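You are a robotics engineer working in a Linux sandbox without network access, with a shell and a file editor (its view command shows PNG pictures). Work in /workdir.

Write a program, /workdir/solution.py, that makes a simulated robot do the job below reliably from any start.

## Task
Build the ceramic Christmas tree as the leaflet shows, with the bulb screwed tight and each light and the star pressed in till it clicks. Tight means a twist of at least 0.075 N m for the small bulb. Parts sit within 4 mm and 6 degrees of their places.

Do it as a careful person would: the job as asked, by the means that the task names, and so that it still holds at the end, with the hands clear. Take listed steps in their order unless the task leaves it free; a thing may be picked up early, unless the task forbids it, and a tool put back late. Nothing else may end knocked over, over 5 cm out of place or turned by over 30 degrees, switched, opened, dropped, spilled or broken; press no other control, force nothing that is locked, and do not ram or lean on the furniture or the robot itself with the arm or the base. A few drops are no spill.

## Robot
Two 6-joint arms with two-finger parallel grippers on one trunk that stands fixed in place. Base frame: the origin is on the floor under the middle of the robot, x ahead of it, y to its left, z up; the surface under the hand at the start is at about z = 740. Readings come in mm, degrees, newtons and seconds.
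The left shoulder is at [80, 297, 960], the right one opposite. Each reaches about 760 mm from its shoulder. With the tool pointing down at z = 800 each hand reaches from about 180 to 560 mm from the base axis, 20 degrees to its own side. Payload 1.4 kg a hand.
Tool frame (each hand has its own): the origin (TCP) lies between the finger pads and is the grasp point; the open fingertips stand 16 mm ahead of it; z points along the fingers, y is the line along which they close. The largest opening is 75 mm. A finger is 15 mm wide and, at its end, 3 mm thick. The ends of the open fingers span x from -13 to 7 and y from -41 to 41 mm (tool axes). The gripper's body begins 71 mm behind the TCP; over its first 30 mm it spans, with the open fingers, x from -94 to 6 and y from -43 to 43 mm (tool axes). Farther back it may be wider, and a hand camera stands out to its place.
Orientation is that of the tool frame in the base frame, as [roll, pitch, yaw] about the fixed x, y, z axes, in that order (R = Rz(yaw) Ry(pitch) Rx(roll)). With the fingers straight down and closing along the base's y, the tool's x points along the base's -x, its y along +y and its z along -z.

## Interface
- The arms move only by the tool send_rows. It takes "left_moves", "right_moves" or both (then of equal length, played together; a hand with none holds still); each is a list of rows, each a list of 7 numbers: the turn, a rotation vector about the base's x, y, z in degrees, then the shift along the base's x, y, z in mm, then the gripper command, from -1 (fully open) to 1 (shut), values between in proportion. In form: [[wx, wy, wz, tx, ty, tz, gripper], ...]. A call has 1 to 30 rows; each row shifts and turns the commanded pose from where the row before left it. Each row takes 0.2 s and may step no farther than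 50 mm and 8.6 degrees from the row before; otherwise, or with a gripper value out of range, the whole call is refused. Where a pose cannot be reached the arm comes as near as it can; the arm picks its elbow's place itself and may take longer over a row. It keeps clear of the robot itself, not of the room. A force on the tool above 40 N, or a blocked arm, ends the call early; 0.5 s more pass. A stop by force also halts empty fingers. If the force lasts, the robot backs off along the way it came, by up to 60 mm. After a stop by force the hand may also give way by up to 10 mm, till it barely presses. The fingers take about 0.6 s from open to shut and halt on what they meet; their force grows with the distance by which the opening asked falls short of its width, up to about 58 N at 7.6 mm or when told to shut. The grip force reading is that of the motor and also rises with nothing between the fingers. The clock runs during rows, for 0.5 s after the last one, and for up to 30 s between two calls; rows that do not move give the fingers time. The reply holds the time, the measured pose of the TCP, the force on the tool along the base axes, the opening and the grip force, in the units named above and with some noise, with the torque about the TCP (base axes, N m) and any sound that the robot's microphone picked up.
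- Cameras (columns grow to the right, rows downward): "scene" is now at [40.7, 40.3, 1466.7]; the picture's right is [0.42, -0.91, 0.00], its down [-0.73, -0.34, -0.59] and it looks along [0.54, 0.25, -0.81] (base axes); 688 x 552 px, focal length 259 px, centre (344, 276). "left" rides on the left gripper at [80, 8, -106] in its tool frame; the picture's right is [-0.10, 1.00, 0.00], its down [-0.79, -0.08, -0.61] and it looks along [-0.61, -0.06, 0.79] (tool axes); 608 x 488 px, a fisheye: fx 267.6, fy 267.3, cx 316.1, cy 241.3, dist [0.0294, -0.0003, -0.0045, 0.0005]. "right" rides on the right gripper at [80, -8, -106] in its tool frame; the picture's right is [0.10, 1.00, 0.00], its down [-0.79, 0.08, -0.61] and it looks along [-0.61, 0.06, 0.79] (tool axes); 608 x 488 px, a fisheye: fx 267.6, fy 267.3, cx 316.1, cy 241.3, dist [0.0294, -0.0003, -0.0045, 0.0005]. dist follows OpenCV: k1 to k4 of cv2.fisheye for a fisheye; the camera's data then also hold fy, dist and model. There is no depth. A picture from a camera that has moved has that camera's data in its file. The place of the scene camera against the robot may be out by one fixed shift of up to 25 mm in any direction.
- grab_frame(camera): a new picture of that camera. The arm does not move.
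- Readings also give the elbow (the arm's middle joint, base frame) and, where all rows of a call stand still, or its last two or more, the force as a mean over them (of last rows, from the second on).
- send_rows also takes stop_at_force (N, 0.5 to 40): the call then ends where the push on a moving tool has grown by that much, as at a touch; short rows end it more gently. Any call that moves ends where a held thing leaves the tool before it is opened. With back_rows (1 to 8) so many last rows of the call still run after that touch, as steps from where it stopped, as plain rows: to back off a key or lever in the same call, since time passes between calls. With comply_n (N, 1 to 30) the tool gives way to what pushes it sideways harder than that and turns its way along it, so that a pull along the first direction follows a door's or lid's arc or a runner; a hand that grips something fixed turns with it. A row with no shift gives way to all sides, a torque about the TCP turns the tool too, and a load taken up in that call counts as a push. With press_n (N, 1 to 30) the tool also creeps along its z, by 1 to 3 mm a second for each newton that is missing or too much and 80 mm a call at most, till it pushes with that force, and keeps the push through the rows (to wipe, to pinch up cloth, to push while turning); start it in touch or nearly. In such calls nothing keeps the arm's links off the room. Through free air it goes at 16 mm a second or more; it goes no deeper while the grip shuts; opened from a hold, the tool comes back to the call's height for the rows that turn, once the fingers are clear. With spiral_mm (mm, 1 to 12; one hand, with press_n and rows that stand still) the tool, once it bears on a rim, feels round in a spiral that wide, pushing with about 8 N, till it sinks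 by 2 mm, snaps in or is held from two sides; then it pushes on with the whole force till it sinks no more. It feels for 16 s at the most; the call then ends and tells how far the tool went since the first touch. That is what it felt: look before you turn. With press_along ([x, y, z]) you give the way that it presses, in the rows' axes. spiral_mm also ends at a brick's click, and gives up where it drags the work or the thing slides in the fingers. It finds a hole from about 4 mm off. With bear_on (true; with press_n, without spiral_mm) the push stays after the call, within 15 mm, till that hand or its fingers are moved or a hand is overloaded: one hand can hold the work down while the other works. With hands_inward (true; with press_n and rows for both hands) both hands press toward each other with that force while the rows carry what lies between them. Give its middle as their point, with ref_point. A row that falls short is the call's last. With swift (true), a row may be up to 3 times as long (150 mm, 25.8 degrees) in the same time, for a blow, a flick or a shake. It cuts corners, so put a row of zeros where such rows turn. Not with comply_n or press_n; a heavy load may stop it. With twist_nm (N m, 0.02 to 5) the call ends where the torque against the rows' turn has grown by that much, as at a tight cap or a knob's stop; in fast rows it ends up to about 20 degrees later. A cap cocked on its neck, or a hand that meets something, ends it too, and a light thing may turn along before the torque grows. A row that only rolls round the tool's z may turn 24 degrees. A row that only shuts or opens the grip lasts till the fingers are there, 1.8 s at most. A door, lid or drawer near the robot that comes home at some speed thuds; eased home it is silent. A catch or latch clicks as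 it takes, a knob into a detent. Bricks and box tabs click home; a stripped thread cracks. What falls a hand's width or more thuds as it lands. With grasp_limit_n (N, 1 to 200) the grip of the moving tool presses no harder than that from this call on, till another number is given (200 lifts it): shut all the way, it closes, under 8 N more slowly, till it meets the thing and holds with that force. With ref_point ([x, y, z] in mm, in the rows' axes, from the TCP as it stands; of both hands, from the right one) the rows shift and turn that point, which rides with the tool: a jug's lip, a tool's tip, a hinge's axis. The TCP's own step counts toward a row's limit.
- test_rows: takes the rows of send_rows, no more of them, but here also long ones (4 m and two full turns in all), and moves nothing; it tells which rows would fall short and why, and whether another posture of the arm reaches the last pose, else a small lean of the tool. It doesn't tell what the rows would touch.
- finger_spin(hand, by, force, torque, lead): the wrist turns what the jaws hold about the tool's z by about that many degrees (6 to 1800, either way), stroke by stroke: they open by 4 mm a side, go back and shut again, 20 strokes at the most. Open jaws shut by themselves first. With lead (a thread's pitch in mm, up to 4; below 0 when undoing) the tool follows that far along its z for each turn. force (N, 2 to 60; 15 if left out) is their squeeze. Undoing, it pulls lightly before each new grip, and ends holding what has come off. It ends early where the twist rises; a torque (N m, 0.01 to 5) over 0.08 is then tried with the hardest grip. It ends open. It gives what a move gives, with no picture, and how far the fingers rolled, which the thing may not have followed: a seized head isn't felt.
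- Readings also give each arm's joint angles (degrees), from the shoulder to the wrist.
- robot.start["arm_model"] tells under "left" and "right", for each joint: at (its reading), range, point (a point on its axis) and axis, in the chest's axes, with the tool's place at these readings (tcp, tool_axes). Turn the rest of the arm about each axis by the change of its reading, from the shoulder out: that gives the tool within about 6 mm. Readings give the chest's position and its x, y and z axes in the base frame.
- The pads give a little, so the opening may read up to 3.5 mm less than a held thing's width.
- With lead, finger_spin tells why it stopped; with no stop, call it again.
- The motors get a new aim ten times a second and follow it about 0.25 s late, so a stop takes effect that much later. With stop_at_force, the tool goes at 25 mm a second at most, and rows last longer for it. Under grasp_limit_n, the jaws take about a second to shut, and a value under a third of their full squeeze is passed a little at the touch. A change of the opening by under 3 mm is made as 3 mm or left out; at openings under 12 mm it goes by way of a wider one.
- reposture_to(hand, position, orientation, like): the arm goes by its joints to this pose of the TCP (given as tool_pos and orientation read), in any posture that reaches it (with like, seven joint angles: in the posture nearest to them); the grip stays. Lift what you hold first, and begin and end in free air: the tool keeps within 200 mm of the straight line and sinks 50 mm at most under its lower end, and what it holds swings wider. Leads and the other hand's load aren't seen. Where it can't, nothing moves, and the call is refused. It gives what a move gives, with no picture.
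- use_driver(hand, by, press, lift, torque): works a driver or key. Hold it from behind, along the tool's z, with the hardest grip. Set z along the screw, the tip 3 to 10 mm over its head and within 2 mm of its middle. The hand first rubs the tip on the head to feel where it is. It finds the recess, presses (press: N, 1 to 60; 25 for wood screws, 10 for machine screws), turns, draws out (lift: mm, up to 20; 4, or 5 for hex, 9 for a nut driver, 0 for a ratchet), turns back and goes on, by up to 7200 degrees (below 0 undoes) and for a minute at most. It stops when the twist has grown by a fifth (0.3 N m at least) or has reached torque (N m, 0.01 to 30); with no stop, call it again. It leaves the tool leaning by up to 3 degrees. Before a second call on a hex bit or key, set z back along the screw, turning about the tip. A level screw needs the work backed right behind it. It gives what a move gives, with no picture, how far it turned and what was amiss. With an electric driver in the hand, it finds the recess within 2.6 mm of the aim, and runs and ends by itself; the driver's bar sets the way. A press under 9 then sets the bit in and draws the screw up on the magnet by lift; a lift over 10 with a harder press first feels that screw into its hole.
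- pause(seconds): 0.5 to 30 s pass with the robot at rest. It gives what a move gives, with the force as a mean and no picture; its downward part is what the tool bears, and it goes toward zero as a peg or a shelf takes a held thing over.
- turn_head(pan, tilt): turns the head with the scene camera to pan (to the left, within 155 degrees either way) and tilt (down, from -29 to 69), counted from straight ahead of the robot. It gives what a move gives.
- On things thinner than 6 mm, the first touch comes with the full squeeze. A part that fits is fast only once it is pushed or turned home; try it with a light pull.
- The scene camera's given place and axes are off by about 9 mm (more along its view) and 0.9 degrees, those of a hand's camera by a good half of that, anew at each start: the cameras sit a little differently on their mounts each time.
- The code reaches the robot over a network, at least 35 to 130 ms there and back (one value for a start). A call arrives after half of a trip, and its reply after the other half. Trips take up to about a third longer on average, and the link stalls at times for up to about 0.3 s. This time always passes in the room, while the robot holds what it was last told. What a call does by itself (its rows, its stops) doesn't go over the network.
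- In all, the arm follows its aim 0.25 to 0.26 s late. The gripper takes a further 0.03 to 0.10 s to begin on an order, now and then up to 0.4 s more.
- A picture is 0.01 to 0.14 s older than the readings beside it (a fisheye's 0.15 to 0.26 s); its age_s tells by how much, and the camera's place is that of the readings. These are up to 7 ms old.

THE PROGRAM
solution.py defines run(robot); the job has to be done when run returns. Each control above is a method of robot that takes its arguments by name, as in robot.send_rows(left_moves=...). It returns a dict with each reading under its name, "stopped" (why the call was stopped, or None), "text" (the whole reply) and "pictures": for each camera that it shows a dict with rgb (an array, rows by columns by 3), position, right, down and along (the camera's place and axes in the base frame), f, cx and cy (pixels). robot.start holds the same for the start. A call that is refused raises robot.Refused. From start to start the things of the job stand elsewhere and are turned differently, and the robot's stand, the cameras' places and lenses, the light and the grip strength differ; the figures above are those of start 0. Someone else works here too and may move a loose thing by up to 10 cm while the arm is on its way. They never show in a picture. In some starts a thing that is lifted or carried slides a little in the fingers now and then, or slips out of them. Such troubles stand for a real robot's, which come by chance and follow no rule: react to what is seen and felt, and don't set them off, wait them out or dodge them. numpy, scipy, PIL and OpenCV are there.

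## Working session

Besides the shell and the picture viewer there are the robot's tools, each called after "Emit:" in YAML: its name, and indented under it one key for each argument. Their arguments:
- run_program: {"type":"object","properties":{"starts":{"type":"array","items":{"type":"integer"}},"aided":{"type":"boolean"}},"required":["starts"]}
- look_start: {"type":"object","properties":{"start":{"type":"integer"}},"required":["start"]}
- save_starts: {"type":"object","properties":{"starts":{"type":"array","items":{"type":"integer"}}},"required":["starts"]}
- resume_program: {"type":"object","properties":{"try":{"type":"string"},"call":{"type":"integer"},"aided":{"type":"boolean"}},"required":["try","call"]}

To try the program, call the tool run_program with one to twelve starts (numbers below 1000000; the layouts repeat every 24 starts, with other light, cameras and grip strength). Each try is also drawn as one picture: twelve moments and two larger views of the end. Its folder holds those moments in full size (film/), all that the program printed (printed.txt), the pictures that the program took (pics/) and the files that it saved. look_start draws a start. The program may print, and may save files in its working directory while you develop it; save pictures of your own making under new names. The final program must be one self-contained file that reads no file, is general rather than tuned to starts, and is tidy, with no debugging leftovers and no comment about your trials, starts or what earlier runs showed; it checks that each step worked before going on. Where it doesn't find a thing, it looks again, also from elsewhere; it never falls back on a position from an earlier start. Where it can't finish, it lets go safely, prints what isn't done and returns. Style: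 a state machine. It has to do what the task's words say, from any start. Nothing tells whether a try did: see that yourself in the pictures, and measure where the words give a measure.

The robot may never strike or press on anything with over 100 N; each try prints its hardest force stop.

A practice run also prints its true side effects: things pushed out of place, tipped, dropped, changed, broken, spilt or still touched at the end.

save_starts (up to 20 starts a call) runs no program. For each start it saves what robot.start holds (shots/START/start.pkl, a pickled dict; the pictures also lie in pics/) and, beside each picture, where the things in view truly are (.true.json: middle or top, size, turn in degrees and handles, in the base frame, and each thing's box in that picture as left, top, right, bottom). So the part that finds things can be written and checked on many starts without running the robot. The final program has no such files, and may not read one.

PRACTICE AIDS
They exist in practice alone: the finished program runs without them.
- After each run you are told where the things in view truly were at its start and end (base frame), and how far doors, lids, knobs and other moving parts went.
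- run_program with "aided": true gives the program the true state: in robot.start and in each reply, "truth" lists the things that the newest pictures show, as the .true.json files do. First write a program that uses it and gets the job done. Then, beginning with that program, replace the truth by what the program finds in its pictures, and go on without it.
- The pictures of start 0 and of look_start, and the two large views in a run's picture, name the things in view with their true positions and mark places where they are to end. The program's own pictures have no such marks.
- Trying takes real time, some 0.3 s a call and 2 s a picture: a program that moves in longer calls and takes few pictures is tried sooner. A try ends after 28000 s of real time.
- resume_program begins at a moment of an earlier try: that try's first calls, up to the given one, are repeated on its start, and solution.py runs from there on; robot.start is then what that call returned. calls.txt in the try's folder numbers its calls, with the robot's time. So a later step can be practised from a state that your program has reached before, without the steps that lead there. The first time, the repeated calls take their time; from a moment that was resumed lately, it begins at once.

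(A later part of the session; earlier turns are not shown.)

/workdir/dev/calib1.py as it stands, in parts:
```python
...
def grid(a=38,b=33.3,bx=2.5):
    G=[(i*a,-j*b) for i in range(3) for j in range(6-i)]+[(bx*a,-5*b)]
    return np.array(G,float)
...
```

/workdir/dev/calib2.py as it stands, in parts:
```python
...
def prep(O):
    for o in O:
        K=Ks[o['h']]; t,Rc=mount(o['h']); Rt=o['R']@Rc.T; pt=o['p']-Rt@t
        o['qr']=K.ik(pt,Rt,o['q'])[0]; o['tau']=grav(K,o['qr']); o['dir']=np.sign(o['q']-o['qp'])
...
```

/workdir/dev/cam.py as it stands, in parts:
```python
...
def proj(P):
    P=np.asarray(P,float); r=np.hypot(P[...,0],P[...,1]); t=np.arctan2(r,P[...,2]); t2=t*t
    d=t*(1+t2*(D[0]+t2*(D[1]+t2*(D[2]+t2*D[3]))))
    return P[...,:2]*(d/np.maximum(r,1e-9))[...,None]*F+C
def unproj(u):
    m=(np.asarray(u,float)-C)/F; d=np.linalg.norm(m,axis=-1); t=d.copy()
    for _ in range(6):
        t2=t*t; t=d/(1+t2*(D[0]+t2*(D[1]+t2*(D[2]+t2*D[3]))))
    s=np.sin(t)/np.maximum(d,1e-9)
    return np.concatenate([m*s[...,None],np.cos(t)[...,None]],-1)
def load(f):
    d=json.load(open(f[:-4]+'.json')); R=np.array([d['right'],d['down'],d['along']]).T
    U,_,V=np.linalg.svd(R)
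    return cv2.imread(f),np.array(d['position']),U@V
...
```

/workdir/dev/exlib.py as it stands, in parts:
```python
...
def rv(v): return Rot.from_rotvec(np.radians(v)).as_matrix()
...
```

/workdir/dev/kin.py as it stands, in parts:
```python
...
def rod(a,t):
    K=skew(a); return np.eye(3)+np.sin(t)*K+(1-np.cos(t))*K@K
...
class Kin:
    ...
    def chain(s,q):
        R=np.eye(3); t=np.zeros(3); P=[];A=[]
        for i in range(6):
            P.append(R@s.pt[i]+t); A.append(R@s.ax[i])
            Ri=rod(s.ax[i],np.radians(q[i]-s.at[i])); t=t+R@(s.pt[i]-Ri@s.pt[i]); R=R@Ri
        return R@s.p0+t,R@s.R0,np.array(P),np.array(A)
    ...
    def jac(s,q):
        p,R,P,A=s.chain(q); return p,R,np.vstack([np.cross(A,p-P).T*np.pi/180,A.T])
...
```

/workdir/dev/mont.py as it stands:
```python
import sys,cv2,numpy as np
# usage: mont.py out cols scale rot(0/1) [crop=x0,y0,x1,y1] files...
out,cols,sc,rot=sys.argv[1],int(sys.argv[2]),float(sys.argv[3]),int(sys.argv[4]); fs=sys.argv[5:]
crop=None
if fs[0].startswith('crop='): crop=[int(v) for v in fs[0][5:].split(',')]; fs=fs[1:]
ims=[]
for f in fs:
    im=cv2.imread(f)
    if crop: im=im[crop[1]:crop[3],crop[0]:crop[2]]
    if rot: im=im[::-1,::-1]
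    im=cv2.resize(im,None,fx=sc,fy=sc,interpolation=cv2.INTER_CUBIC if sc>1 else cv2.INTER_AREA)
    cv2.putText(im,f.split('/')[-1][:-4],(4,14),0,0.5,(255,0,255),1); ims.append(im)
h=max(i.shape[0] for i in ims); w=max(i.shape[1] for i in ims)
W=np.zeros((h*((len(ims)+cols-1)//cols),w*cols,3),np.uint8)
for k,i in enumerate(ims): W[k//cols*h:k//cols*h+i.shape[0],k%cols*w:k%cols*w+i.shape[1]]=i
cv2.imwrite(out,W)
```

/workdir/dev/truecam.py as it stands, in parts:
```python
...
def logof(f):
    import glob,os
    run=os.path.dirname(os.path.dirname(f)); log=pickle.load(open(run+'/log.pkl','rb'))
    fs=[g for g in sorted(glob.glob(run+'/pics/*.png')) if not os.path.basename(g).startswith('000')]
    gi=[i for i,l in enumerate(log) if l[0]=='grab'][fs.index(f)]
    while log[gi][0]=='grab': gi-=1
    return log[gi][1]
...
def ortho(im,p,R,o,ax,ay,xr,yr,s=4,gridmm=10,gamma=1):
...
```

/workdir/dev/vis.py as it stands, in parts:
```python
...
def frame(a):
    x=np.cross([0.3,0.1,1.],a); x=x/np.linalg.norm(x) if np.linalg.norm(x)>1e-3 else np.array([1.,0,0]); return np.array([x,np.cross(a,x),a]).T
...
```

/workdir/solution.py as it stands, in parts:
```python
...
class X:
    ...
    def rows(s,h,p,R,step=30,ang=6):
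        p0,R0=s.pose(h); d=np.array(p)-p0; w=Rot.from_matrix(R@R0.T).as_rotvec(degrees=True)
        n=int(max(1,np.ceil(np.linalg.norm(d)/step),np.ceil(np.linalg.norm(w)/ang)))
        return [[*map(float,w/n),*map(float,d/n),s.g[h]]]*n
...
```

```bash
cd /workdir; cat > dev/calib4.py <<'E'
import sys; sys.path.insert(0,'dev')
from calib2 import *
def poses(O):
    # board pose + per-picture camera pose from holes and lights
    def board(x): return np.c_[grid(40*x[4],34*x[5],2.5),np.zeros(16)]@rv([0,0,x[3]]).T+x[:3]
    def r1(o,b,y):
        p=o['p']+y[:3]; R=rv(y[3:])@o['R']; r=(proj((board(b)[o['j']]-p)@R)-o['u']).ravel()/0.1
        X=np.array(o['lX']); l=(proj((X-p)@R)-np.array(o['lu'])).ravel()/0.6
        return np.r_[r,l/(1+(l/2)**2)**0.25]
    def inner(b):
        out=[]
        for o in O:
            s=least_squares(lambda y:r1(o,b,y),o.get('y',np.zeros(6)),method='lm'); o['y']=s.x; o['H']=s.jac.T@s.jac; out.append(s.fun)
        return np.concatenate(out)
    b=np.array([350,60,758,0,1,1.])
    for it in range(3):
        r=inner(b); st=np.array([.3,.3,.3,.1,.003,.003]); Jm=np.array([(inner(b+e*st)-r) for e in np.eye(6)]).T; b=b-np.linalg.lstsq(Jm,r,rcond=None)[0]*st
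    print(b,b[4]*40,b[5]*34,inner(b).std())
    for o in O: o['pt']=o['p']+o['y'][:3]; o['Rt']=rv(o['y'][3:])@o['R']
if __name__=='__main__':
  for s in (0,24):
    O=[o for o in pickle.load(open(f'/tmp/OL{s}.pkl','rb')) if len(o['lu'])>2]; prep(O); poses(O); pickle.dump(O,open(f'/tmp/OP{s}.pkl','wb'))
    print(np.median([np.sqrt(np.diag(np.linalg.inv(o['H']))) for o in O],axis=0))
    for o in O[::5]: print(o['h'],o['y'],o['q'].round(0))
E
time python3 dev/calib4.py
```

```text
[345.25  60.09 758.48  -0.09   1.     1.  ] 39.979131713460106 34.03805171730608 0.7733590430168178
[0.22 0.18 0.22 0.05 0.06 0.03]
right [-13.43   4.52   4.4    0.51  -2.85   0.47] [ 60.  51.  50.  76. 123.  41.]
right [-12.98  -0.41   5.01  -0.15  -2.85  -0.23] [ 41.  12. 111.  29.  93.  50.]
right [-0.27 -6.12  9.93 -1.13 -2.05 -0.04] [ 23.  22. 106.  34.  52. -48.]
right [-9.75 -1.37  9.54  0.09 -2.32 -0.23] [ 50.  26. 104.  22. 103.  -9.]
right [-10.56  -2.43   8.85   0.17  -2.27  -0.26] [ 48.   6. 123.  16. 101.  -8.]
right [-8.57 -2.13  8.08  0.08 -2.57  0.  ] [42. 16. 95. 49. 89.  4.]
left [-5.16 -3.96 -0.18 -1.39 -3.73  0.64] [ 31.  17. 110.  23.  70. -18.]
left [-6.09 -4.44 -0.74 -2.27 -3.27  0.69] [ 47.  21. 112.  14.  93. -22.]
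left [-11.95  -7.22  -8.54  -2.34  -2.35   0.54] [ 60.  49.  56.  73. 119.  50.]
left [-5.58 -3.79  2.14 -1.31 -3.62  0.67] [ 30.  -1. 135.   3.  72. -13.]
left [-5.96 -3.75  0.98 -1.4  -3.29  0.59] [ 35.   7. 130.  -2.  84.   8.]
left [-12.22  -7.9   -9.43  -2.28  -2.52   0.65] [ 59.  42.  63.  75. 114.  41.]
[345.29  60.12 758.45  -0.09   1.     1.  ] 39.9827502648382 34.045314819444606 0.8108701543674159
[0.23 0.19 0.24 0.05 0.06 0.03]
right [-5.43  6.65  0.96  0.03 -3.24  0.24] [ 60.  51.  49.  76. 123.  42.]
right [-3.94  0.43  7.91  0.05 -2.45 -0.99] [ 41. -11. 140.   7.  83. -19.]
right [-1.89  1.43  4.76 -1.01 -2.7  -0.77] [ 24.   9. 122.  24.  72.  -4.]
right [-1.26  2.18  8.69 -0.72 -2.55 -0.58] [ 28.  32.  93.  36.  58. -53.]
right [-4.83  3.6   2.35 -0.3  -2.91 -0.39] [ 54.  29.  81.  56. 116.  71.]
right [-4.63  1.56  7.97  0.15 -2.36 -1.01] [ 41.   4. 135.  -4.  80. -26.]
left [-9.54 -7.54  0.38 -2.39 -2.36  0.11] [ 51.  12. 114.  35. 115.  67.]
left [-7.64 -5.62  2.13 -2.37 -2.89  0.31] [ 44.  -8. 139.   9.  95. -23.]
left [-6.41 -2.85 -4.5  -1.59 -3.07  0.35] [34. 33. 90. 39. 76. 29.]
left [-5.94 -3.45 -0.35 -1.83 -2.96  0.28] [ 36.  26. 102.  24.  90.  39.]
left [-9.94 -9.5  -3.67 -2.47 -2.16  0.44] [ 56.  41.  61.  72. 115.  75.]
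left [-5.57 -5.34 -0.78 -1.53 -3.56  0.5 ] [ 31.  35.  83.  45.  55. -38.]
real	0m8.647s
user	0m9.319s
sys	0m0.080s
```

```bash
cd /workdir; cat > dev/calib5.py <<'E'
import sys; sys.path.insert(0,'dev')
from calib2 import *
def tw(a,pt,c): return np.r_[np.cross(a,c-pt)*np.pi/180,a]
def cols(o):
    K=Ks[o['h']]; p,R,P,A=K.chain(o['qr']); c=o['p']; C={}
    for i in range(6):
        t=tw(A[i],P[i],c); C[f'off{i}']=t; C[f'dir{i}']=t*o['dir'][i]; C[f'tau{i}']=t*o['tau'][i]; C[f'q{i}']=t*o['qr'][i]/57
        C[f'sin{i}']=t*np.sin(np.radians(o['qr'][i])); C[f'cos{i}']=t*np.cos(np.radians(o['qr'][i])); C[f'sgn{i}']=t*np.tanh(o['tau'][i]/0.03)
        C[f'sin2{i}']=t*np.sin(np.radians(2*o['qr'][i])); C[f'cos2{i}']=t*np.cos(np.radians(2*o['qr'][i]))
    for k in range(3):
        e=np.eye(3)[k]; C[f'mt{k}']=np.r_[R@e,0,0,0]; C[f'mr{k}']=tw(R@e,c,c); C[f'bt{k}']=np.r_[e,0,0,0]; C[f'br{k}']=tw(e,P[0],c)
    for i in range(5):
        Rl=np.eye(3)
        for j in range(i+1): Rl=Rl@rod(K.ax[j],np.radians(o['qr'][j]-[0,0,90,90,90,0][j]))
        Rl=np.eye(3); A0=K.chain([0,0,90,90,90,0])[3]
        for j in range(i+1): Rl=Rl@rod(A0[j],np.radians(o['qr'][j]-[0,0,90,90,90,0][j]))
        for k in range(3): C[f'l{i}t{k}']=np.r_[Rl[:,k],0,0,0]; C[f'l{i}r{k}']=tw(Rl[:,k],P[i+1],c)
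    return C
def solve(O,names):
    W=np.array([1,1,1,5,5,5.]); A=np.vstack([np.array([o['C'][n] for n in names]).T*W[:,None] for o in O]); b=np.concatenate([o['y']*W for o in O])
    x=np.linalg.solve(A.T@A+1e-2*np.eye(len(names)),A.T@b); r=(b-A@x); return x,r.std(),(r.reshape(-1,6)/W).std(0)
if __name__=='__main__':
    D=[]
    for s in (0,24):
        O=pickle.load(open(f'/tmp/OP{s}.pkl','rb'))
        for o in O: o['C']=cols(o)
        D+=[[o for o in O if o['h']==h] for h in ('left','right')]
    names=[f'off{i}' for i in range(6)]+[f'm{a}{k}' for a in 'tr' for k in range(3)]
    alln=list(D[0][0]['C'])
    for it in range(13):
        print(names[-1],[round(solve(d,names)[1],2) for d in D])
        sc={n:sum(solve(d,names+[n])[1]**2 for d in D) for n in alln if n not in names}; top=sorted(sc,key=sc.get)[:3]; print('    ',[(t,round(sc[t],2)) for t in top]); names.append(top[0])
    X=np.array([solve(d,names)[0] for d in D]).T
    for n,x in zip(names,X): print(n,x)
    for d in D: print(solve(d,names)[2])
E
python3 dev/calib5.py | sed 's/np.float64//g'
```

```text
mr2 [(2.55), (1.31), (2.41), (1.03)]
     [('bt0', (3.24)), ('l0t0', (7.4)), ('l2t0', (8.28))]
bt0 [(0.99), (0.87), (0.96), (0.77)]
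     [('br1', (1.65)), ('br0', (2.07)), ('l4t1', (2.35))]
br1 [(0.63), (0.66), (0.67), (0.61)]
     [('sin24', (1.38)), ('cos4', (1.39)), ('tau4', (1.39))]
sin24 [(0.55), (0.61), (0.6), (0.58)]
     [('dir0', (1.22)), ('bt1', (1.24)), ('l2t0', (1.24))]
dir0 [(0.54), (0.57), (0.59), (0.51)]
     [('bt1', (1.09)), ('tau3', (1.09)), ('cos3', (1.1))]
bt1 [(0.51), (0.53), (0.56), (0.48)]
     [('cos3', (0.95)), ('tau3', (0.96)), ('q3', (0.97))]
cos3 [(0.49), (0.5), (0.52), (0.44)]
     [('dir4', (0.86)), ('dir5', (0.87)), ('l3r1', (0.89))]
dir4 [(0.46), (0.48), (0.49), (0.42)]
     [('dir5', (0.77)), ('l3r1', (0.8)), ('cos21', (0.8))]
dir5 [(0.44), (0.45), (0.47), (0.4)]
     [('l3r1', (0.71)), ('l1t2', (0.71)), ('cos21', (0.72))]
l3r1 [(0.4), (0.45), (0.44), (0.39)]
     [('sin20', (0.68)), ('dir2', (0.68)), ('l1r0', (0.69))]
sin20 [(0.4), (0.43), (0.44), (0.38)]
     [('dir2', (0.66)), ('l3r2', (0.67)), ('cos21', (0.67))]
dir2 [(0.4), (0.42), (0.43), (0.38)]
     [('tau1', (0.64)), ('cos21', (0.64)), ('q1', (0.64))]
tau1 [(0.39), (0.41), (0.43), (0.37)]
     [('tau3', (0.61)), ('tau2', (0.62)), ('l3r2', (0.62))]
off0 [-0.19 -0.03 -0.01  0.1 ]
off1 [0.97 0.08 1.07 0.1 ]
off2 [-0.29  0.2  -0.42  0.19]
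off3 [-4.75 -1.83 -4.54 -1.6 ]
off4 [-0.54  1.63 -0.63  1.63]
off5 [-0.45 -1.1   0.03 -0.35]
mt0 [ 1.09  2.5   0.01 -2.33]
mt1 [ 0.66 -1.3   0.13 -0.31]
mt2 [ 1.15 -9.55  0.56 -4.98]
mr0 [-0.63 -0.41 -0.37  0.27]
mr1 [-0.09 -0.25 -0.06 -0.45]
mr2 [-0.81  1.37 -0.3   0.64]
bt0 [-17.08  -7.58 -16.09  -5.4 ]
br1 [-1.43 -1.1  -1.39 -0.93]
sin24 [0.31 0.27 0.29 0.21]
dir0 [-0.06 -0.1  -0.04 -0.11]
bt1 [1.86 1.8  2.73 1.79]
cos3 [ 0.12 -0.02  0.19  0.09]
dir4 [-0.09 -0.07 -0.1  -0.08]
dir5 [-0.07 -0.07 -0.08 -0.05]
l3r1 [ 0.99  0.1   0.85 -0.13]
sin20 [-0.03  0.52 -0.13  0.38]
dir2 [0.02 0.04 0.04 0.03]
tau1 [0.03 0.05 0.03 0.04]
tau3 [0.2  0.53 0.15 0.38]
[0.43 0.37 0.28 0.06 0.08 0.09]
[0.38 0.38 0.37 0.06 0.07 0.11]
[0.42 0.46 0.4  0.08 0.09 0.1 ]
[0.36 0.39 0.37 0.07 0.06 0.07]
```

```bash
cd /workdir; cat > /tmp/t.py <<'E'
import sys; sys.path.insert(0,'dev')
from calib5 import *
D=[]
for s in (0,24):
    O=pickle.load(open(f'/tmp/OP{s}.pkl','rb'))
    for o in O: o['C']=cols(o)
    D+=[[o for o in O if o['h']==h] for h in ('left','right')]
for extra in (['tau4'],['sin24'],['tau4','tau3'],['tau4','tau3','tau1','tau2','tau5'],['tau4','tau3','tau1','dir0','dir4','dir5','dir3']):
  names=[f'off{i}' for i in range(6)]+[f'm{a}{k}' for a in 'tr' for k in range(3)]+['bt0','bt1','bt2','br0','br1']+extra
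  print(extra)
  for d in D:
    x,e,_=solve(d,names); print('  ',x.round(2).tolist(),round(e,2))
E
python3 /tmp/t.py
```

```text
['tau4']
   [-0.24, 1.49, 0.13, -4.24, -0.52, -0.45, 1.04, 0.64, 0.91, -0.61, 0.0, -0.79, -16.66, 1.21, 3.85, -0.01, -1.41, 1.13] 0.5
   [0.42, 0.43, 0.52, -1.98, 1.59, -1.15, 2.53, -1.34, -10.2, -0.41, -0.21, 1.39, -7.88, 1.87, 2.19, -0.2, -0.92, 0.85] 0.56
   [-0.17, 1.44, 0.05, -4.11, -0.62, 0.02, -0.04, 0.12, 0.34, -0.34, 0.0, -0.28, -15.64, 1.96, 3.47, -0.0, -1.37, 1.19] 0.54
   [0.47, 0.32, 0.56, -2.0, 1.62, -0.36, -2.09, -0.34, -5.16, 0.26, -0.41, 0.65, -5.6, 1.64, 2.35, -0.22, -0.72, 0.55] 0.53
['sin24']
   [-0.24, 1.48, 0.12, -4.22, -0.53, -0.45, 0.99, 0.64, 0.91, -0.61, -0.02, -0.79, -16.62, 1.24, 3.8, 0.0, -1.41, 0.3] 0.49
   [0.42, 0.44, 0.51, -1.97, 1.6, -1.15, 2.51, -1.34, -10.19, -0.41, -0.23, 1.39, -7.87, 1.88, 2.16, -0.19, -0.92, 0.23] 0.56
   [-0.16, 1.43, 0.04, -4.09, -0.63, 0.02, -0.09, 0.11, 0.33, -0.34, -0.02, -0.28, -15.6, 2.0, 3.4, 0.01, -1.37, 0.32] 0.53
   [0.46, 0.29, 0.55, -1.99, 1.62, -0.36, -2.1, -0.34, -5.18, 0.26, -0.41, 0.65, -5.63, 1.62, 2.31, -0.24, -0.69, 0.13] 0.53
['tau4', 'tau3']
   [-0.25, 1.55, 0.02, -4.23, -0.55, -0.47, 1.08, 0.65, 1.14, -0.63, -0.02, -0.79, -16.77, 1.25, 3.64, -0.05, -1.47, 1.24, 0.18] 0.49
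   [0.45, 0.58, 0.34, -1.96, 1.61, -1.1, 2.62, -1.31, -9.64, -0.39, -0.26, 1.36, -7.82, 1.65, 1.93, -0.08, -1.01, 1.2, 0.32] 0.53
   [-0.17, 1.51, -0.1, -4.11, -0.66, 0.01, 0.0, 0.13, 0.63, -0.39, -0.02, -0.28, -15.74, 2.11, 3.18, -0.03, -1.42, 1.31, 0.26] 0.52
   [0.48, 0.44, 0.39, -1.97, 1.63, -0.33, -2.0, -0.32, -4.67, 0.28, -0.46, 0.63, -5.62, 1.49, 2.09, -0.12, -0.79, 0.85, 0.28] 0.5
['tau4', 'tau3', 'tau1', 'tau2', 'tau5']
   [-0.26, 0.95, 0.17, -3.98, -0.54, -0.49, 1.12, 0.67, 1.02, -0.62, -0.04, -0.8, -16.19, 0.65, 1.56, -0.11, -1.53, 1.39, 0.4, 0.05, -0.04, 3.14] 0.47
   [0.46, -0.11, 0.31, -1.66, 1.63, -1.07, 2.63, -1.28, -9.75, -0.4, -0.28, 1.33, -7.11, 2.18, -0.58, -0.01, -1.06, 1.35, 0.59, 0.05, -0.02, 0.31] 0.51
   [-0.18, 1.14, 0.04, -3.95, -0.66, -0.02, 0.06, 0.15, 0.58, -0.37, -0.04, -0.3, -15.34, 1.63, 1.94, -0.08, -1.47, 1.44, 0.39, 0.03, -0.03, 2.77] 0.51
   [0.48, -0.14, 0.22, -1.69, 1.66, -0.31, -1.96, -0.3, -4.72, 0.27, -0.47, 0.6, -5.02, 1.98, -0.04, -0.05, -0.84, 1.01, 0.5, 0.05, 0.01, 0.9] 0.48
['tau4', 'tau3', 'tau1', 'dir0', 'dir4', 'dir5', 'dir3']
   [-0.22, 0.86, -0.24, -3.86, -0.55, -0.45, 0.97, 0.64, 0.39, -0.63, -0.07, -0.81, -16.36, 1.22, 0.88, 0.07, -1.37, 1.02, 0.34, 0.04, -0.05, -0.1, -0.08, -0.02] 0.4
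   [0.41, 0.15, 0.08, -1.58, 1.58, -1.09, 2.38, -1.28, -10.33, -0.41, -0.26, 1.34, -7.46, 2.03, -1.23, 0.03, -1.17, 1.24, 0.51, 0.04, -0.09, -0.08, -0.09, -0.03] 0.42
   [-0.13, 0.86, -0.34, -3.79, -0.65, 0.04, -0.05, 0.12, -0.09, -0.39, -0.05, -0.31, -15.42, 2.22, 0.89, 0.14, -1.26, 0.83, 0.32, 0.03, -0.04, -0.11, -0.09, -0.05] 0.44
   [0.42, 0.19, 0.12, -1.59, 1.59, -0.33, -2.36, -0.29, -5.32, 0.27, -0.47, 0.61, -5.43, 1.8, -0.9, 0.03, -1.0, 1.02, 0.43, 0.04, -0.11, -0.08, -0.06, -0.03] 0.37
```

```bash
mkdir -p /workdir/dev/src; cd /workdir
cat > dev/src/10_geometry.py <<'E'
import cv2
import numpy as np
from scipy.spatial.transform import Rotation

# ---------------------------------------------------------------- geometry

UP = np.array([0.0, 0.0, 1.0])
TABLE = 740.0


def turn(vector):
    """Rotation matrix of a rotation vector in degrees."""
    return cv2.Rodrigues(np.radians(np.asarray(vector, float)))[0]


def turn_of(matrix):
    """Rotation vector, in degrees, of a rotation matrix."""
    return Rotation.from_matrix(matrix).as_rotvec(degrees=True)


def unit(v):
    v = np.asarray(v, float)
    return v / np.linalg.norm(v, axis=-1, keepdims=True)


def cross(a, b):
    return np.array([a[1] * b[2] - a[2] * b[1], a[2] * b[0] - a[0] * b[2], a[0] * b[1] - a[1] * b[0]])


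def heading(degrees):
    return np.array([np.cos(np.radians(degrees)), np.sin(np.radians(degrees)), 0.0])


def bearing(v):
    return float(np.degrees(np.arctan2(v[1], v[0])))


def wrap(angle, period=360.0):
    return (angle + period / 2) % period - period / 2


def angle_between(a, b):
    return float(np.degrees(np.arccos(np.clip(unit(a) @ unit(b), -1, 1))))


def frame_along(axis):
    """Some rotation whose z is the given axis."""
    axis = unit(axis)
    x = unit(cross(np.eye(3)[np.argmin(np.abs(axis))], axis))
    return np.array([x, cross(axis, x), axis]).T


def attitude(yaw, pitch=0.0, roll=0.0):
    """Tool rotation: fingers down, leaned toward the heading yaw by pitch, the camera trailing."""
    return turn([0, 0, yaw]) @ turn([0, -pitch, 0]) @ turn([roll, 0, 0]) @ np.diag([-1.0, 1.0, -1.0])


def least_squares(residual, x, step, rounds=12):
    """Levenberg-Marquardt with forward differences of the given steps."""
    x, step = np.array(x, float), np.array(step, float)
    r, damping = residual(x), 1e-3
    for _ in range(rounds):
        jac = np.array([residual(x + e) - r for e in np.diag(step)]).T
        normal, gradient = jac.T @ jac, jac.T @ r
        for _ in range(6):
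            move = -np.linalg.solve(normal + np.diag(damping * np.diag(normal) + 1e-9), gradient)
            trial = residual(x + move * step)
            if trial @ trial < r @ r:
                damping /= 5
                break
            damping *= 10
        else:
            break
        x, r = x + move * step, trial
        if np.abs(move).max() < 0.2:
            break
    return x, r

E
cat > dev/src/20_arm.py <<'E'

# ---------------------------------------------------------------- arms

JOINTS = [0, 1, 3, 4, 5, 6]
DEAD_BAND = np.array([0.08, 0.2, 0.25, 0.55, 0.5, 0.55])
PLAY = np.array([0.07, 0.0, 0.0, 0.03, 0.09, 0.08])
SAG = np.array([0.0, 0.045, 0.0, 0.42, 1.1, 0.0])
# Calibration: joint offsets, camera shift and turn on its mount, shift and lean of the arm's foot.
USUAL = {"left": [-0.15, 0.85, -0.3, -3.85, -0.6, 0, 0, 0, 0, 0, 0, 0, -16, 1.7, 0.9, 0.1, -1.3],
         "right": [0.4, 0.15, 0.1, -1.6, 1.6, 0, 0, 0, 0, 0, 0, 0, -6.4, 1.9, -1.0, 0, -1.1]}
SPREAD = np.array([0.5, 0.5, 0.5, 1, 1, 1, 5, 5, 5, 1.5, 1.5, 1.5, 4, 3, 3, 0.4, 0.5])


class Arm:
    """Kinematics of one arm, both as its motors read it and as it truly stands."""

    def __init__(self, name, start):
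        self.name, self.side = name, 1 if name == "left" else -1
        model, chest = start["arm_model"][name], np.array(start["chest position"], float)
        self.home = np.array(model["at"], float)[JOINTS]
        self.limits = np.array(model["range"], float)[JOINTS]
        self.points = np.array(model["point"], float)[JOINTS] + chest
        self.axes = unit(np.array(model["axis"], float)[JOINTS])
        self.tcp = np.array(model["tcp"], float) + chest
        self.tool = Rotation.from_matrix(np.array(model["tool_axes"]).T).as_matrix()
        self.foot = self.points[0]
        self.calibration = np.array(USUAL[name], float)
        self.q, self.drift, self.grip = self.home.copy(), np.zeros(6), -1.0
        self.read(start)
        self.aim = self.q.copy()
        position, rotation = self.forward(self.q)
        picture = start["pictures"][name]
        self.lens_at = rotation.T @ (np.array(picture["position"]) - position)
        self.lens_axes = rotation.T @ picture_axes(picture)

    def chain(self, q):
        rotation, shift, points, axes = np.eye(3), np.zeros(3), [], []
        for point, axis, angle in zip(self.points, self.axes, q - self.home):
            points.append(rotation @ point + shift)
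            axes.append(rotation @ axis)
            step = turn(axis * angle)
            shift = shift + rotation @ (point - step @ point)
            rotation = rotation @ step
        return rotation @ self.tcp + shift, rotation @ self.tool, np.array(points), np.array(axes)

    def forward(self, q):
        return self.chain(q)[:2]

    def inverse(self, position, rotation, q):
        """Joint angles near q for a pose as read, and what is left of the error."""
        q, weight = np.array(q, float), np.array([1, 1, 1, 4, 4, 4.0])
        for _ in range(30):
            at, facing, points, axes = self.chain(q)
            miss = cv2.Rodrigues(rotation @ facing.T)[0][:, 0]
            error = np.r_[position - at, np.degrees(miss)] * weight
            if np.abs(error).max() < 0.01:
                break
            jac = np.vstack([np.radians(np.cross(axes, at - points).T), axes.T]) * weight[:, None]
            step = np.linalg.solve(jac.T @ jac + 0.01 * np.eye(6), jac.T @ error)
            q = np.clip(q + step * min(1, 20 / np.abs(step).max()), *self.limits.T)
        return q, np.linalg.norm(error)

    def read(self, reply):
        self.force = np.array(reply[self.name + "_ft_force"], float)
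        self.torque = np.array(reply[self.name + "_wrist_torque"], float)
        self.gap = float(reply[self.name + "_finger_gap"])
        rotation = Rotation.from_euler("xyz", reply[self.name + "_orientation"], degrees=True).as_matrix()
        rough = np.array(reply[self.name + "_joint angles"], float)[JOINTS]
        self.note(self.inverse(np.array(reply[self.name + "_tool_pos"], float), rotation, rough)[0])

    def note(self, q):
        """Take new joint angles, and from their change the side on which each joint's play lies."""
        change = q - self.q
        self.drift = np.clip(self.drift + np.where(np.abs(change) > 0.08, change, 0) / 0.12, -1, 1)
        self.q = q

    def bend(self, q, drift):
        """How far the links lie from the motors under their own weight and by their play."""
        at, facing, points, axes = self.chain(q)
        centres = np.vstack([(points[1:5] + points[2:6]) / 2, at + facing @ [-38, 0, -105]])
        weights = np.array([1.2, 0.9, 0.45, 0.4, 0.7]) * 9.81e-3
        torque = np.zeros(6)
        for i in (1, 3, 4):
            lever = weights[i - 1:] @ (centres[i - 1:] - points[i])
            torque[i] = axes[i] @ cross(UP, lever)
        return SAG * torque - PLAY * drift

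    def true_pose(self, bent, calibration):
        position, rotation = self.forward(bent + calibration[:6])
        lean = turn([calibration[15], calibration[16], 0])
        return self.foot + lean @ (position - self.foot) + calibration[12:15], lean @ rotation

    def pose(self, q=None):
        """True pose of the tool, now or at the given motor angles."""
        drift = self.drift if q is None else 0.0
        q = self.q if q is None else q
        return self.true_pose(q + self.bend(q, drift), self.calibration)

    def mount(self, calibration=None):
        """True place and axes of the camera in the tool frame."""
        c = self.calibration if calibration is None else calibration
        return self.lens_at + c[6:9], turn(c[9:12]) @ self.lens_axes

    def solve(self, position, rotation, seed=None):
        """Motor angles for a true pose, or None where it lies out of reach."""
        c = self.calibration
        lean = turn([c[15], c[16], 0]).T
        position = self.foot + lean @ (np.asarray(position, float) - c[12:15] - self.foot)
        bent, error = self.inverse(position, lean @ rotation, self.q if seed is None else seed)
        q = bent - c[:6]
        q = q - self.bend(q, 0.0)
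        if error > 0.3 or np.any(q < self.limits[:, 0] + 1.5) or np.any(q > self.limits[:, 1] - 1.5):
            return None
        return q


def picture_axes(picture):
    return Rotation.from_matrix(np.array([picture["right"], picture["down"], picture["along"]]).T).as_matrix()

E
cat > dev/build.sh <<'E'
#!/bin/bash
# build.sh [experiment.py]
cd /workdir; cat dev/src/*.py "$@" > solution.py; python3 -m py_compile solution.py
E
chmod +x dev/build.sh
cat > dev/lib.py <<'E'
import glob,pickle,json,os,sys
exec(compile(''.join(open(f).read() for f in sorted(glob.glob('/workdir/dev/src/*.py'))),'/tmp/all.py','exec'))
open('/tmp/all.py','w').write(''.join(open(f).read() for f in sorted(glob.glob('/workdir/dev/src/*.py'))))
np.set_printoptions(precision=2,suppress=True,linewidth=170)
CAL0={'left':[-0.22,0.84,-0.24,-3.9,-0.55,-0.45,0.97,0.64,0.39,-0.63,-0.07,-0.81,-16.36,1.22,0.88,0.07,-1.37],'right':[0.41,0.12,0.08,-1.53,1.58,-1.09,2.38,-1.28,-10.33,-0.41,-0.26,1.34,-7.46,2.03,-1.23,0.03,-1.17]}
def start(i): return pickle.load(open(f'/workdir/shots/{i}/start.pkl','rb'))
E
cat > /tmp/t.py <<'E'
import sys; sys.path.insert(0,'dev')
from lib import *
import truecam as tc
A={h:Arm(h,start(0)) for h in ('left','right')}
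for h in A:
    A[h].calibration=np.array(CAL0[h]); t,R=tc.mount(h); print(A[h].lens_at-t,turn_of(A[h].lens_axes@R.T)); A[h].lens_at,A[h].lens_axes=t,R
def tl(f):
    h='left' if 'left' in f else 'right'; a=A[h]; im,p,R=tc.load(f); r=tc.logof(f); Rt=R@a.lens_axes.T
    q=a.inverse(p-Rt@a.lens_at,Rt,np.array(r[h+'_joint angles'])[JOINTS])[0]; p,R=a.pose(q); t,Rc=a.mount(); return im,p+R@t,R@Rc
o=[]
for n,c,xr in (('049',[464,243,740],80),('057',[435,441,740],100),('066',[317+5.6,671-3.1,740],80),('072',[595,642,740],60)):
    im,p,R=tl(f'runs/007_start0/pics/{n}_left.png'); b=bearing(np.array(c)-p); print(p,b)
    o.append(tc.ortho(im,p,R,np.array(c,float),heading(b-90),-UP,(-100,100),(-95,15),5,gridmm=10,gamma=0.7))
cv2.imwrite('/tmp/a.png',np.vstack([np.hstack(o[:2]),np.hstack(o[2:])]))
# sockets by triangulation
from scipy import ndimage as ndi
for ns,c,r,N,y0 in ((('053','055','057'),[435,441],89,6,180),(('061','064','066'),[322.6,667.9],67,5,151),(('070','072','075'),[595,642],46,4,-55)):
  for k in range(N):
    rays=[]
    for n in ns:
        im,p,R=tl(f'runs/007_start0/pics/{n}_left.png'); X=np.r_[c,763]+r*heading(y0+360*k/N); u=tc.proj((X-p)@R)
        g=cv2.GaussianBlur(im[...,2].astype(np.float32),(0,0),0.8); d=cv2.morphologyEx(g,cv2.MORPH_CLOSE,np.ones((9,9),np.uint8)); w=(d-g)*(d>130)
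        x,y=u.round().astype(int)
        if not(12<x<596 and 12<y<476): continue
        W=np.clip(w[y-10:y+11,x-10:x+11]-30,0,None)
        lab,nn=ndi.label(W>0)
        if not nn: continue
        i=np.argmax(ndi.sum(W,lab,range(1,nn+1)))+1; cy,cx=ndi.center_of_mass(W*(lab==i)); rays.append((p,R@tc.unproj(np.array([x-10+cx,y-10+cy]))))
    if len(rays)>1:
        M=[np.eye(3)-np.outer(d,d) for p,d in rays]; X=np.linalg.solve(sum(M),sum(m@p for m,(p,d) in zip(M,rays))); print(N,k,len(rays),X,np.hypot(*(X[:2]-c)).round(1),np.array([np.linalg.norm(m@(X-p)) for m,(p,d) in zip(M,rays)]))
E
python3 /tmp/t.py
```

```text
[-0.66 -0.5  -0.11] [-0.02 -0.   -0.04]
[-1.18 -0.26  0.39] [ 0.07 -0.02  0.05]
[258.33 273.43 861.96] -8.417476763559598
[237.97 377.39 867.48] 17.891164574013665
[189.73 516.19 864.5 ] 48.78873469557636
[446.65 520.99 844.54] 39.20388732291739
6 2 2 [461.46 367.47 771.13] 78.1 [3.05 3.05]
5 1 2 [273.54 627.73 760.87] 63.4 [1.47 1.47]
4 3 2 [564.51 623.66 763.31] 35.6 [2.67 2.67]
```

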